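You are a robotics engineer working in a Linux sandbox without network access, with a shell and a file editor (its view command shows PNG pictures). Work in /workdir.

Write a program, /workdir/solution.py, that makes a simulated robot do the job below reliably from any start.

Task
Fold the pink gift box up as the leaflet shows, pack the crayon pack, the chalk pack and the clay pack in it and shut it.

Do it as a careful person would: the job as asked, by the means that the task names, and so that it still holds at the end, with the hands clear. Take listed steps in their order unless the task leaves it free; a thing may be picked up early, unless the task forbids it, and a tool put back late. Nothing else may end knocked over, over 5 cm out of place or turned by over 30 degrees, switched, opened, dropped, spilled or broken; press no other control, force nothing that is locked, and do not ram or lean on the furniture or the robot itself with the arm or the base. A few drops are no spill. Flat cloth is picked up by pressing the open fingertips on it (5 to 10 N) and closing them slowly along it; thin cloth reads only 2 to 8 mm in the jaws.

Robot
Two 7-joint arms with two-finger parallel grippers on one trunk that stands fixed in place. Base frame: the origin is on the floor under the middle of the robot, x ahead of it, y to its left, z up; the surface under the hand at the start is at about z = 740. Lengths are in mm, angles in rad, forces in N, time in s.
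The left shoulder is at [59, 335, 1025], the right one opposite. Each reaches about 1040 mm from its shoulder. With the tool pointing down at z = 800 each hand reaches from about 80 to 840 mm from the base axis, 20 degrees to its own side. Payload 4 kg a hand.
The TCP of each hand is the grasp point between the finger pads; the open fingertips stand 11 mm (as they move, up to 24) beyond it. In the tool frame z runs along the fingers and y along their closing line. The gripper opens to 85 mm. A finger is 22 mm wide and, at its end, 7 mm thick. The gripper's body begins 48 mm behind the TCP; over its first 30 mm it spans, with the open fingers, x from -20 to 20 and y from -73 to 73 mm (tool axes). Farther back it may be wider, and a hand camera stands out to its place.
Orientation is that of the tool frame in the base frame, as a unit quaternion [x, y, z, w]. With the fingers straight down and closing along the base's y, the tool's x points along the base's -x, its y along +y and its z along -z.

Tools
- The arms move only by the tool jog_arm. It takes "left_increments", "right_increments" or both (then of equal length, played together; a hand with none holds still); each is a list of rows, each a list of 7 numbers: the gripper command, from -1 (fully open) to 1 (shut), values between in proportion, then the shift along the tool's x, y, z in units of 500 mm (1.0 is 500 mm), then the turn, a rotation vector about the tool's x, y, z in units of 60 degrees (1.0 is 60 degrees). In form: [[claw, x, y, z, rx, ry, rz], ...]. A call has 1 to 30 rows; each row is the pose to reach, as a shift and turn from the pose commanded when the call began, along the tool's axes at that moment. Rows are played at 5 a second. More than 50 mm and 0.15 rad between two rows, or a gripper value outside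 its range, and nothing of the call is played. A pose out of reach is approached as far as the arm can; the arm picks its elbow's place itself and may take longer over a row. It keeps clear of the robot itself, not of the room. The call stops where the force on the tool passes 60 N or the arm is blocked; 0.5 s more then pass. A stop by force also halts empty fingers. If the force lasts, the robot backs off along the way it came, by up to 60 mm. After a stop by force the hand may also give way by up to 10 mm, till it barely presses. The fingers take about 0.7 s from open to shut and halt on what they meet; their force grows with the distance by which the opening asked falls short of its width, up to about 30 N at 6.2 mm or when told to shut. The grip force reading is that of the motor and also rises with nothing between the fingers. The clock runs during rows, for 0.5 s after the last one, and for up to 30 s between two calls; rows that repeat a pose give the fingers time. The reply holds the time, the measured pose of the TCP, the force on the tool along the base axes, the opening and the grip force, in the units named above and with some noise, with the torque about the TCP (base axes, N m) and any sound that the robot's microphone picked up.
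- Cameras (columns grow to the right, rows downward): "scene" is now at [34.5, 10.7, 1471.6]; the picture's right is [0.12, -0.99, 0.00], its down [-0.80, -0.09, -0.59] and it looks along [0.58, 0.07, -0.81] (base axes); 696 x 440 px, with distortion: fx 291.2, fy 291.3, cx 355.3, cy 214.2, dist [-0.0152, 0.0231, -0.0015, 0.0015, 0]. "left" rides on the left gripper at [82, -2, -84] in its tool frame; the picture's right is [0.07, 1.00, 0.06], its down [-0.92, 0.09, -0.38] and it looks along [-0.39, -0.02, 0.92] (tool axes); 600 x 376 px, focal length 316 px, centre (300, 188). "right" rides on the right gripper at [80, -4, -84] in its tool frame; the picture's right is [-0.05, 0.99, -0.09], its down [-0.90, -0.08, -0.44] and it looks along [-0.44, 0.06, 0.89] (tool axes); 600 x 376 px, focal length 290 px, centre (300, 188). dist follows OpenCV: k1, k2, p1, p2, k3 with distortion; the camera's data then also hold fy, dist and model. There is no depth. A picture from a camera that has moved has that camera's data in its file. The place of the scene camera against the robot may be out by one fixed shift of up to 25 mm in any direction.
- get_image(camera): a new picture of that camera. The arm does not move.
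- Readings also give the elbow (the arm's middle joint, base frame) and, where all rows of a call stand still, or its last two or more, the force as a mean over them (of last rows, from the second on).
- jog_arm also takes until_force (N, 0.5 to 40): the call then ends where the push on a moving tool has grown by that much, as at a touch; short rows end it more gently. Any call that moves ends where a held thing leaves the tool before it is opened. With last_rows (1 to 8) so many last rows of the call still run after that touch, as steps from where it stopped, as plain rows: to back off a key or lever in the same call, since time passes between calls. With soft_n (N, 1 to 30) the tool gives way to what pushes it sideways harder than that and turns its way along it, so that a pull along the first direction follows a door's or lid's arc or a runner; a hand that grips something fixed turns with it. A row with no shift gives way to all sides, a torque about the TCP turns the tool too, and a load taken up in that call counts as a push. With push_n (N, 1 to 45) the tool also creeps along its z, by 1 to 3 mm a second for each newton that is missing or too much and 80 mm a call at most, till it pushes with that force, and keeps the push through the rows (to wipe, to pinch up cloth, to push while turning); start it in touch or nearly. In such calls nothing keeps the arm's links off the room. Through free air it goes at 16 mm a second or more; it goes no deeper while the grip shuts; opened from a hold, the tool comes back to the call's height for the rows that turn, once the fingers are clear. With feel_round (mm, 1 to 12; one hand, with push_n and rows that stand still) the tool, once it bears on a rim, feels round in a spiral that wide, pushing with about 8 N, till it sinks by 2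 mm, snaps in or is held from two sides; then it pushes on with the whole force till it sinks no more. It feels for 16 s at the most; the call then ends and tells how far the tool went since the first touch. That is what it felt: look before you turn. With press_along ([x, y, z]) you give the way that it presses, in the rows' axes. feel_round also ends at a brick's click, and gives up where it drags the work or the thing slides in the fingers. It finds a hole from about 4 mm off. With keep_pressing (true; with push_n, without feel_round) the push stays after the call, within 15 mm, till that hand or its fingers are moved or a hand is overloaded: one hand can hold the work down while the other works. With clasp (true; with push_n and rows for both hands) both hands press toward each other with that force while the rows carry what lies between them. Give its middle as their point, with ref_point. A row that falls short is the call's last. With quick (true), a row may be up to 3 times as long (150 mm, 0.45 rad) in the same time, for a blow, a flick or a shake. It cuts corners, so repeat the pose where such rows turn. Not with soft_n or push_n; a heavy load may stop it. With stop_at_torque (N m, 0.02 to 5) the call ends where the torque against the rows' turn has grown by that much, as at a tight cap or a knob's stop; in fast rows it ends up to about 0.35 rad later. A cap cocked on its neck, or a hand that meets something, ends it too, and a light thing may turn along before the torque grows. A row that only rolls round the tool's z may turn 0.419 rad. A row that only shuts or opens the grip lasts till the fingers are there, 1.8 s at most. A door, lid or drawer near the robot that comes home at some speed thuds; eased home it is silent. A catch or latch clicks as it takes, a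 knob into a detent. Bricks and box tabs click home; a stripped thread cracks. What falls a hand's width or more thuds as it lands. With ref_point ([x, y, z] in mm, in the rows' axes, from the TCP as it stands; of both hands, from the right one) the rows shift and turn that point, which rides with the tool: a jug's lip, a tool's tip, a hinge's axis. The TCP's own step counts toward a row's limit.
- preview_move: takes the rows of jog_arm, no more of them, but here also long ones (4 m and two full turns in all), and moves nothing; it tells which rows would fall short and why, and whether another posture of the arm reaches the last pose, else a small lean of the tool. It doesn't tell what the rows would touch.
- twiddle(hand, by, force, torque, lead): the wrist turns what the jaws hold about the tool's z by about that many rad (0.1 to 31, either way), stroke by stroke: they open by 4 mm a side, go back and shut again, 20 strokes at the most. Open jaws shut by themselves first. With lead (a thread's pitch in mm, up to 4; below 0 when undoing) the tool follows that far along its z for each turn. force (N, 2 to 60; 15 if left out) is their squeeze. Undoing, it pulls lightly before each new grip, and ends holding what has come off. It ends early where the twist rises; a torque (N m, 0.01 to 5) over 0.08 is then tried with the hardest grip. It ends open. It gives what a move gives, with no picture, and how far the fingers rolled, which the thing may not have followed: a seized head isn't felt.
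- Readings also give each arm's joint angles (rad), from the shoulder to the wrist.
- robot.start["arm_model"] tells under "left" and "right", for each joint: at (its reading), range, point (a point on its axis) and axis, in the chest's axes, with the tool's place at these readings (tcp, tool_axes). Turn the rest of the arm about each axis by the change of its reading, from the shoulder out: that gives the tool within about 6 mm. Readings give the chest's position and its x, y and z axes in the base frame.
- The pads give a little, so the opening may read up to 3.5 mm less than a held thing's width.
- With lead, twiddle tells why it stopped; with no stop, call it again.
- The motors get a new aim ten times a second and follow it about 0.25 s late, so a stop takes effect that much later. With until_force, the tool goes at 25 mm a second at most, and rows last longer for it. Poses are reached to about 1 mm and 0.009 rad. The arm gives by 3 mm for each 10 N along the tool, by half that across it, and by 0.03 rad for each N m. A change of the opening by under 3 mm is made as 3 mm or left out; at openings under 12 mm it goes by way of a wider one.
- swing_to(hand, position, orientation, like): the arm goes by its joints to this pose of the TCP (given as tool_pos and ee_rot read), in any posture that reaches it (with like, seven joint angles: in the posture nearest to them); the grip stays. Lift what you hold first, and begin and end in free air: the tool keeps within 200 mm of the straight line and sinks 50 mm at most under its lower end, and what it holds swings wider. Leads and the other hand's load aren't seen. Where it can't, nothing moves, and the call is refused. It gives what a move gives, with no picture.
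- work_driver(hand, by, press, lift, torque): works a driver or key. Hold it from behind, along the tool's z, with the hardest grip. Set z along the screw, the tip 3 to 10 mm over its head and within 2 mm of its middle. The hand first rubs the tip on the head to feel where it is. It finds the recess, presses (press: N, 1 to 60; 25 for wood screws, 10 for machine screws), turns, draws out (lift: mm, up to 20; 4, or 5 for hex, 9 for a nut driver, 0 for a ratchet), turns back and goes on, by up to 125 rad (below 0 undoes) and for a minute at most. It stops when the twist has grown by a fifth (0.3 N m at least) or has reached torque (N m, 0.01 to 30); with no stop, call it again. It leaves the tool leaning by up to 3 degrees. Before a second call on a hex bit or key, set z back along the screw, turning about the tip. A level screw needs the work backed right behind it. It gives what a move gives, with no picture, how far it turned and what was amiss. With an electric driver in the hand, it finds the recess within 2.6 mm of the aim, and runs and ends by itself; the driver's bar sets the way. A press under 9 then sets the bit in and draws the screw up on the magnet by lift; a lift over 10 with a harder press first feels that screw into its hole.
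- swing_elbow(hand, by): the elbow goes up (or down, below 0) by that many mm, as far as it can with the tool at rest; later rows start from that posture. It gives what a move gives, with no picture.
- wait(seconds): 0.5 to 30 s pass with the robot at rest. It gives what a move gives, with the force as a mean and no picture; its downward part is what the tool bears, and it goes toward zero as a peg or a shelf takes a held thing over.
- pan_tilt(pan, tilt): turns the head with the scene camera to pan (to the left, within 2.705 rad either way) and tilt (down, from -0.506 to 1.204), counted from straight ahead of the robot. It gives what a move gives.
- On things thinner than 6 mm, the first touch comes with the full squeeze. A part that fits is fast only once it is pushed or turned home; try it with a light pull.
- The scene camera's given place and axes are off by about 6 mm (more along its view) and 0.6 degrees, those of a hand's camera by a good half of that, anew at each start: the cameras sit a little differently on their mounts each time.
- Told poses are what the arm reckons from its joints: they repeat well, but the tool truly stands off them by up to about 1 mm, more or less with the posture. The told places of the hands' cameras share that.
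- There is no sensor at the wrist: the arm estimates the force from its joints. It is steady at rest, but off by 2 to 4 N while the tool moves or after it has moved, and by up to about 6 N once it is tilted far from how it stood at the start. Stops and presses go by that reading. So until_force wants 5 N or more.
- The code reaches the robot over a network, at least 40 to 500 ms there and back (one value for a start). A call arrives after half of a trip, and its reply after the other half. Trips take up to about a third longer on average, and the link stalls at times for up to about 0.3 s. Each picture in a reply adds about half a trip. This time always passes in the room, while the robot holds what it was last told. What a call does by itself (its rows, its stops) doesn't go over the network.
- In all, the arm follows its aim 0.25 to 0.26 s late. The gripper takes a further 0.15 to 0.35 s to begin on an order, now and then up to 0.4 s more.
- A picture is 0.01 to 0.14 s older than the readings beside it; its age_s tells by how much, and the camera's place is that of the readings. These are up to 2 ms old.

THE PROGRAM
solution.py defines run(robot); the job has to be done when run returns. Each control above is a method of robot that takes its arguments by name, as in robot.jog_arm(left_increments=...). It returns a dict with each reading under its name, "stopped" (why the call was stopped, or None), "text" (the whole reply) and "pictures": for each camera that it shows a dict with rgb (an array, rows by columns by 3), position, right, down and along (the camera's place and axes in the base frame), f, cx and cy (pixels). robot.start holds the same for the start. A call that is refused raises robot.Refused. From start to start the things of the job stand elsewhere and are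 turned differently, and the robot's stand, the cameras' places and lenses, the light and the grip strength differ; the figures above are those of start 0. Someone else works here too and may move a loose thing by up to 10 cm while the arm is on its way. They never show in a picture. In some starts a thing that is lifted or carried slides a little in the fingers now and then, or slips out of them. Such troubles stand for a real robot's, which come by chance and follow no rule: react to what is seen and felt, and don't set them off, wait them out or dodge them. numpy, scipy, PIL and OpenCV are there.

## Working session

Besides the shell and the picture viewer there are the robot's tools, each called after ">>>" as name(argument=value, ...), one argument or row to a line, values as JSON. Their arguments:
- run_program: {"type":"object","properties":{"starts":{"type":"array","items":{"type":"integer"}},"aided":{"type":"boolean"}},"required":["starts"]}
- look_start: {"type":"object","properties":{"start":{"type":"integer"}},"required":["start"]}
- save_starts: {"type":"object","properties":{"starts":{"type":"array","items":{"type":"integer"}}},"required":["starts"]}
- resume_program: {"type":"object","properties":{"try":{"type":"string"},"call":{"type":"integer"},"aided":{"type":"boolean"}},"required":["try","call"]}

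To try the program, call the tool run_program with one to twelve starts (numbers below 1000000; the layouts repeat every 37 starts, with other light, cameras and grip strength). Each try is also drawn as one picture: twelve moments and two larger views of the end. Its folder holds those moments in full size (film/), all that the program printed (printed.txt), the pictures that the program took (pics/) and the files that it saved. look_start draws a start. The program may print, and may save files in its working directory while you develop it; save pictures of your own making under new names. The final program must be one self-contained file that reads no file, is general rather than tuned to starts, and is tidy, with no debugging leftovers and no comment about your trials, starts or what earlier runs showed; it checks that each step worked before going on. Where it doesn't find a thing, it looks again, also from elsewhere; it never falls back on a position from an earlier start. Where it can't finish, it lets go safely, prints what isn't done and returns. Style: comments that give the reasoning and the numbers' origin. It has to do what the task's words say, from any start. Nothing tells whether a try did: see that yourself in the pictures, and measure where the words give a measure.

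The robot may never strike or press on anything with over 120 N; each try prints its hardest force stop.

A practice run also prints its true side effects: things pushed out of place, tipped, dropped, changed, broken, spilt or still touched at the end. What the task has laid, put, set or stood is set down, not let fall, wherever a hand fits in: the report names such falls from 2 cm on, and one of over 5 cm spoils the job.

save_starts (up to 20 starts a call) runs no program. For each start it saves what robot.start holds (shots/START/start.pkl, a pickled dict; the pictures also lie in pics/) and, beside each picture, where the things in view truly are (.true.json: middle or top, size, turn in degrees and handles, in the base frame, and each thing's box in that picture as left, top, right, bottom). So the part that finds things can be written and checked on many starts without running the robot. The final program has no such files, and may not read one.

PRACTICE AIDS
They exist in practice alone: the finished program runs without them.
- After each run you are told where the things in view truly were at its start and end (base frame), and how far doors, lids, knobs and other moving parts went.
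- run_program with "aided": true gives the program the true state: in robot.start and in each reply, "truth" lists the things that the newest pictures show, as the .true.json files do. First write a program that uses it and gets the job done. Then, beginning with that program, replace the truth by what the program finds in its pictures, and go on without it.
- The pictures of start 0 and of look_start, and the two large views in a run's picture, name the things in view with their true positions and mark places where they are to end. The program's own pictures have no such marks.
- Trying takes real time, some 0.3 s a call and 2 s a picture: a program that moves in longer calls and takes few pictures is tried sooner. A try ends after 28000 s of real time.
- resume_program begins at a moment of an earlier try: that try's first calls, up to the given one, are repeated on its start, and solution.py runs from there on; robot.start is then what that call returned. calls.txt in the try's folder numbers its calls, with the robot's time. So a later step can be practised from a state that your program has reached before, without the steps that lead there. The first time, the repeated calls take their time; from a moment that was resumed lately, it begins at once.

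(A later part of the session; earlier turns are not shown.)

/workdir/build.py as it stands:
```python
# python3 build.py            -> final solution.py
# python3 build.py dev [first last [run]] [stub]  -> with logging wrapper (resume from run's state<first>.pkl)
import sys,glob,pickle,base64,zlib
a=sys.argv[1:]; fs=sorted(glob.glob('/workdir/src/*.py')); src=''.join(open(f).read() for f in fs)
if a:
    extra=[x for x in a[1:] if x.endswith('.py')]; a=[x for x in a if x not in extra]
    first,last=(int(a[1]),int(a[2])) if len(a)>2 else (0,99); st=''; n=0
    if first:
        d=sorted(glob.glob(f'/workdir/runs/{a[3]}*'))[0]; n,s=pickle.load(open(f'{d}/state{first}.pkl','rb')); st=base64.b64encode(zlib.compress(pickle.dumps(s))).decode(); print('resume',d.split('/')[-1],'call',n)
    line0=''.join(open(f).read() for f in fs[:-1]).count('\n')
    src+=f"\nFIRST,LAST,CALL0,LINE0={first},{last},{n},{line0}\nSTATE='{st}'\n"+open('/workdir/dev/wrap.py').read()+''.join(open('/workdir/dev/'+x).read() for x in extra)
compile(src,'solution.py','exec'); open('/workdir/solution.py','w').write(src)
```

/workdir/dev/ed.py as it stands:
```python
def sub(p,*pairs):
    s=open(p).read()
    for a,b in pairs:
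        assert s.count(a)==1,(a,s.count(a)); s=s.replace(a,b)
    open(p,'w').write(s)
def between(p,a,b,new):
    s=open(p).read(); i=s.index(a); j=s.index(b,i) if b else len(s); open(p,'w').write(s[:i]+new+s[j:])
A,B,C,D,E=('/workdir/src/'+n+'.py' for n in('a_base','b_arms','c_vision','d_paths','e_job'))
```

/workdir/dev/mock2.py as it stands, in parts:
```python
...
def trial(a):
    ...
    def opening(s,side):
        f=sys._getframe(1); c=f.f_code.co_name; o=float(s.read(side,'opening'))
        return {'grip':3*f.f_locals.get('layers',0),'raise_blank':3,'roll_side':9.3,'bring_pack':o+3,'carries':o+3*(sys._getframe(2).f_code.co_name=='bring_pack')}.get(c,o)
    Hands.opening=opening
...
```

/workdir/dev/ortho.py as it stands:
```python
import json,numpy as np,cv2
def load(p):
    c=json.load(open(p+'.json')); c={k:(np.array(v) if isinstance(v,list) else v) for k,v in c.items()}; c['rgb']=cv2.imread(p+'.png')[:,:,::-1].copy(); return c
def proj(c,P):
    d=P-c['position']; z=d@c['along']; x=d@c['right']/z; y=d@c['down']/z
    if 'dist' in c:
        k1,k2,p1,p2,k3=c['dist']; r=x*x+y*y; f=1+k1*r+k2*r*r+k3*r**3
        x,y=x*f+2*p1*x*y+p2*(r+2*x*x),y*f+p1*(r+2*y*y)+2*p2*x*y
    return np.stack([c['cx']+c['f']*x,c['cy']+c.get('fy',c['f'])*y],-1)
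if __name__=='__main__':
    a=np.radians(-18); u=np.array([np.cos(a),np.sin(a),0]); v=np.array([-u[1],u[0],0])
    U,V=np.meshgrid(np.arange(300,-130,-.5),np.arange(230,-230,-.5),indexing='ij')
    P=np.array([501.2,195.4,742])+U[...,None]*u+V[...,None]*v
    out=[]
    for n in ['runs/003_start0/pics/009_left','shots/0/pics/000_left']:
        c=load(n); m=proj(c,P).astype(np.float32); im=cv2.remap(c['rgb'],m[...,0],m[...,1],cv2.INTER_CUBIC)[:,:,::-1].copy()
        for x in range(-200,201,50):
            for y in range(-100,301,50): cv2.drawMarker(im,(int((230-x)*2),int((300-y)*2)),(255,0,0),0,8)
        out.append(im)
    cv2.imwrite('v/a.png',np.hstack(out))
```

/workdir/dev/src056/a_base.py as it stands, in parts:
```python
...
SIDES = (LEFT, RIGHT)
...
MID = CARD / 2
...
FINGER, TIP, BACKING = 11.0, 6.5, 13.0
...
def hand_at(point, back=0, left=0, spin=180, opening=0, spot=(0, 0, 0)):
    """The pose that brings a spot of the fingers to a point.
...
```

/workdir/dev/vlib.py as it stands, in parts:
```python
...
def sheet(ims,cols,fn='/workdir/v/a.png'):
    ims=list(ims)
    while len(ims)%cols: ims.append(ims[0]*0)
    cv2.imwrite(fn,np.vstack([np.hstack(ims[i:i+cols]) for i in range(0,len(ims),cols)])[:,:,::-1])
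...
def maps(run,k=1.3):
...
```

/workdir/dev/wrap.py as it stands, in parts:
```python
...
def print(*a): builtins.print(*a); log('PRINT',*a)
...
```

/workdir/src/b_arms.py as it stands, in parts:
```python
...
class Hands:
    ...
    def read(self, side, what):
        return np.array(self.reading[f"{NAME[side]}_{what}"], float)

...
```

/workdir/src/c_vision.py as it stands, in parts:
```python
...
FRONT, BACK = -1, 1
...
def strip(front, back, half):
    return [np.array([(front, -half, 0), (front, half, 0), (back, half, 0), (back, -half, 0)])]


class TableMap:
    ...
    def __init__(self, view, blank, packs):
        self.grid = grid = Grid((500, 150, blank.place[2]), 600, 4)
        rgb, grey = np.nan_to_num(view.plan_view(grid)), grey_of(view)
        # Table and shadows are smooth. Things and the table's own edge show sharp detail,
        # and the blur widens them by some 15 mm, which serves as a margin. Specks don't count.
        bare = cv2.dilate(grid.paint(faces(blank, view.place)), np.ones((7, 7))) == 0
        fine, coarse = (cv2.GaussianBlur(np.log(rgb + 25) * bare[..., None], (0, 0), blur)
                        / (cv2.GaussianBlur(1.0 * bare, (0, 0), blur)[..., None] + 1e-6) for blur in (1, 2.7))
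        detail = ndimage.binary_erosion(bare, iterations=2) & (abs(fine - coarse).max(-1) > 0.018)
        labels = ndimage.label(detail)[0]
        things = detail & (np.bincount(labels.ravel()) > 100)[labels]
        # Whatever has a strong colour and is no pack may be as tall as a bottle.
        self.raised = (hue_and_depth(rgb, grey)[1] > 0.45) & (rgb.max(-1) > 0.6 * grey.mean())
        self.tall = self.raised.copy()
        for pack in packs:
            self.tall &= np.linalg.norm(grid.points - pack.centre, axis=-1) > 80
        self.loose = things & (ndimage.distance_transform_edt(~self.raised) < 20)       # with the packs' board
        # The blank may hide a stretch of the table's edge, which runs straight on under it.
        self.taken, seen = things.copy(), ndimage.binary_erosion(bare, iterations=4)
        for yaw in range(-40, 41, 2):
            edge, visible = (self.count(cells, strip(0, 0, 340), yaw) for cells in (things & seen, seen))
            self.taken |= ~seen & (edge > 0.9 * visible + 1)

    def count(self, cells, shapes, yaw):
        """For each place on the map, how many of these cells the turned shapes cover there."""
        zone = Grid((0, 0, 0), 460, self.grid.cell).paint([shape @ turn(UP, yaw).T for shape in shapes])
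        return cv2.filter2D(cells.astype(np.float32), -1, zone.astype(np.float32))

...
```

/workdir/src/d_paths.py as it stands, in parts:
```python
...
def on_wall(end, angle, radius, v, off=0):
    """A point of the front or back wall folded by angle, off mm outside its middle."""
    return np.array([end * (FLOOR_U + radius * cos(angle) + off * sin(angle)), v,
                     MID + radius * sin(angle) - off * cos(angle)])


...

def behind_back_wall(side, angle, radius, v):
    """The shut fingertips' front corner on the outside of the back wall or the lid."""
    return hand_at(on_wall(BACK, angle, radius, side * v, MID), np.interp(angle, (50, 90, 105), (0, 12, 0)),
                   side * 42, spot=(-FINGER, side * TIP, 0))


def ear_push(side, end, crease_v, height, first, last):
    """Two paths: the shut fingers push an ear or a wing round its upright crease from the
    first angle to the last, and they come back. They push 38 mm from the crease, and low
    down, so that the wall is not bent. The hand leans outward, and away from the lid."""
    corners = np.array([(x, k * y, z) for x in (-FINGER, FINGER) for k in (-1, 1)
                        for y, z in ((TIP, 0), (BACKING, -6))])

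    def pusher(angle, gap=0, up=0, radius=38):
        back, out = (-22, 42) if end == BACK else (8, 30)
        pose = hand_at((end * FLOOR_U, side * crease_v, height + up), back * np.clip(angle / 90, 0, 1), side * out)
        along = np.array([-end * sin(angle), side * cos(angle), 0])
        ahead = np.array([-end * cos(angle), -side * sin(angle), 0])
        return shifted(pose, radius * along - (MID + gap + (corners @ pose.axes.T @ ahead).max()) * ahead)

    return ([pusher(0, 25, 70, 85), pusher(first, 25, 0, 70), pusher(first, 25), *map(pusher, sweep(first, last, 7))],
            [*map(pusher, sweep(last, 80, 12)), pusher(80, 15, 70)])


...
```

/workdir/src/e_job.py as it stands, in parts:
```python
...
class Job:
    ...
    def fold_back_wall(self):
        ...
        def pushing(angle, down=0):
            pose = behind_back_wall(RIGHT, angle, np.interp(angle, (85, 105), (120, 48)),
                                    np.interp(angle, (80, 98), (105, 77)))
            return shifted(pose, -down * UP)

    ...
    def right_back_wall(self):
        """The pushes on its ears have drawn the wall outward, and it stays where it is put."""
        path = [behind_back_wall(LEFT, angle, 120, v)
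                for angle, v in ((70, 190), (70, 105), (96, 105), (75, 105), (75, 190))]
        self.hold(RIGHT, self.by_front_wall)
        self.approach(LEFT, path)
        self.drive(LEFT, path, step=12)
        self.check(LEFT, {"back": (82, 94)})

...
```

View /workdir/v/a.png

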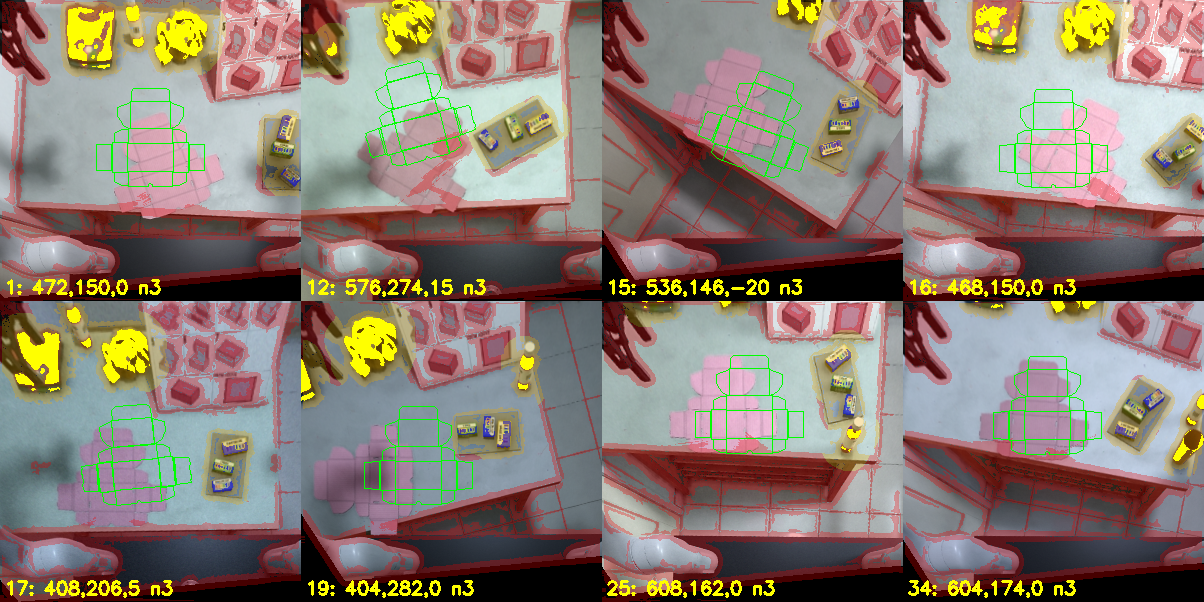

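```bash
cd /workdir && cat > /tmp/e.py <<'E'
exec(open('/workdir/dev/ed.py').read())
between(C,"        for yaw in range(-40, 41, 2):","    def count(",'''        edge = seen * (1.0 * (things & ~self.loose) - 0.9)
        for yaw in range(-40, 41, 2):
            left, right = (self.count(edge, strip(0, 400, 0), yaw + side * 90) for side in SIDES)
            self.taken |= ~seen & (left > 0.5) & (right > 0.5)

''')
sub(D,("np.interp(angle, (50, 90, 105), (0, 12, 0)),\n                   side * 42,","np.interp(angle, (50, 90, 105), (0, 12, 0)),\n                   side * 42,"))
E
python3 /tmp/e.py; export OMP_NUM_THREADS=1 OPENBLAS_NUM_THREADS=1; cat > /tmp/m.py <<'E'
exec(open('/workdir/dev/vlib.py').read())
t=time.time(); M=maps('056',2); print(time.time()-t); sheet([np.vstack([M[i][150:440,80:480],M[i][-26:,:400]]) for i in (1,2,6,7)],4)
E
python3 /tmp/m.py | tr '\n' ' '
```

```text
6_start1 [104.  74. -18.] _start12 [ 26. -56.  25.] _start15 [ -54. -112.    6.] _start16 [40. 80. 26.] _start17 [ 94. -98.   5.] _start19 [  0.  -0. -90.] _start25 [-46. -76.  -2.] _start34 [-36. -56.  -1.] 12.713238954544067 
```

View /workdir/v/a.png

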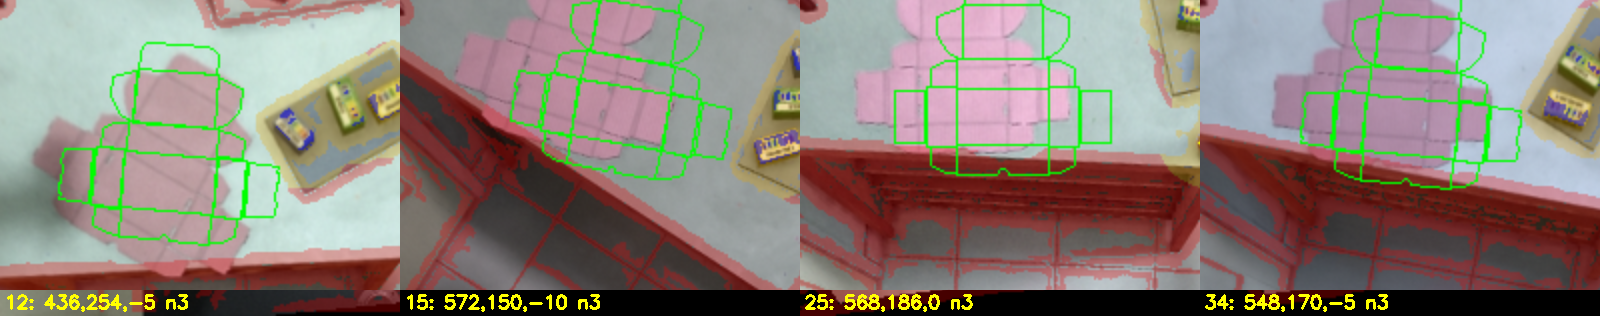

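```bash
cd /workdir && cat > /tmp/e.py <<'E'
exec(open('/workdir/dev/ed.py').read())
between(D,"def behind_back_wall(","def ear_push(",'''def behind_back_wall(side, angle, radius, v, back=0):
    """The shut fingertips' front corner on the outside of the back wall or the lid."""
    return hand_at(on_wall(BACK, angle, radius, side * v, MID), back, side * 42, spot=(-FINGER, side * TIP, 0))


''')
sub(E,('''                                    np.interp(angle, (80, 98), (105, 77)))''','''                                    np.interp(angle, (80, 98), (105, 77)), np.interp(angle, (50, 90, 105), (0, 12, 0)))'''),
("((70, 190), (70, 105), (96, 105), (75, 105), (75, 190))","((70, 155), (70, 105), (96, 105), (75, 105), (75, 155))"))
E
python3 /tmp/e.py; export OMP_NUM_THREADS=1 OPENBLAS_NUM_THREADS=1; python3 dev/mock2.py "[(25,568,186,0),(15,572,150,-10),(34,548,170,-5),*range(37)]" | sed 's/ near12[78][a-z_0-9]*//; s/bring_pack/bp/' | cut -c1-150
```

```text
25 571,192,0  ey510 j4 0.31fold_back_wall299  [-25,-10]  J0
15 576,156,-11  ey491 j4 0.33fold_front_wall271   J0
34 552,175,-5  ey498 j4 0.53put_pack_in518   J0
0 479,155,-2  ey488 j4 0.36bp448   J1
1 376,143,2  ey634 j4 1.29bp475   J0
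2 449,148,1  ey484 j4 1.06bp475   J1
3 469,183,1  ey502 j4 0.82bp475   J0
4 430,204,-4  ey505 j4 0.82bp475   J2
5 466,146,1  ey487 j4 1.03bp475   J1
6 457,228,2  ey522 j4 0.69put_pack_in518   J0
7 439,146,3  ey488 j4 0.69look_for_pack410   J1
8 457,196,2  ey508 j4 0.81bp475   J0
9 418,143,3  ey505 j4 1.19bp475   J1
10 448,197,3  ey514 j4 0.84bp475   J1
11 471,204,2  ey518 j4 0.43drag180   J0
12 438,256,-7  ey530 j4 0.50put_pack_in518   J2
13 462,219,-2  ey521 j4 0.63bp475   J1
14 467,161,-0  ey491 j4 0.94bp475   J1
15 572,156,-15  ey483 j4 0.03push_round310 near125raise_blank253  push_round310.l:4/6=6 right_back_wall327.l:4=1 right_back_wall328.l:4=1 push_round30
16 398,85,-7  ey459 j4 1.42bp475  push_round309.r:4=1 push_round310.r:4/5=7 fold_tuck543.r:4/5/7=70 fold_tuck545.r:4/5/7=44 let_go239.r:4=1 fold_tuck5
17 426,219,4  ey528 j4 0.80bp475   J1
18 420,222,-10  ey508 j4 0.72bp475   J2
19 395,296,3  ey565 j4 0.25bp475   J0
20 477,156,2  ey495 j4 1.01put_pack_in518  [-25,0]  J0
21 454,170,-0  ey502 j4 0.95bp475   J1
22 477,226,1  ey529 j4 0.62put_pack_in518   J0
23 437,160,3  ey715 j4 1.05bp475  drag180.l:4=1 drag181.l:4=2 J1
24 483,209,-2  ey514 j4 0.59bp475   J0
25 609,173,0  ey503 j4 0.03fold_front_wall278  [-25,-10] fold_front_wall278.r:4=8 fold_back_wall298.r:4=1 fold_back_wall299.r:4=19 J0
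26 469,226,8  ey524 j4 0.68put_pack_in518   J0
27 461,154,-1  ey485 j4 0.99bp475   J1
28 474,149,2  ey493 j4 0.99bp475   J0
29 451,166,-3  ey493 j4 0.97bp475   J0
30 469,155,-0  ey489 j4 0.23bp448   J1
31 441,168,1  ey499 j4 1.01bp475   J1
32 442,250,-2  ey533 j4 0.56put_pack_in518   J0
33 461,179,-0  ey498 j4 0.87bp475   J1
34 548,179,-5  ey499 j4 0.53put_pack_in518   J0
35 464,149,1  ey483 j4 1.02bp475   J1
36 469,172,1  ey500 j4 0.88bp475   J1
```

```bash
cd /workdir && python3 build.py dev
```

```text
(no output)
```

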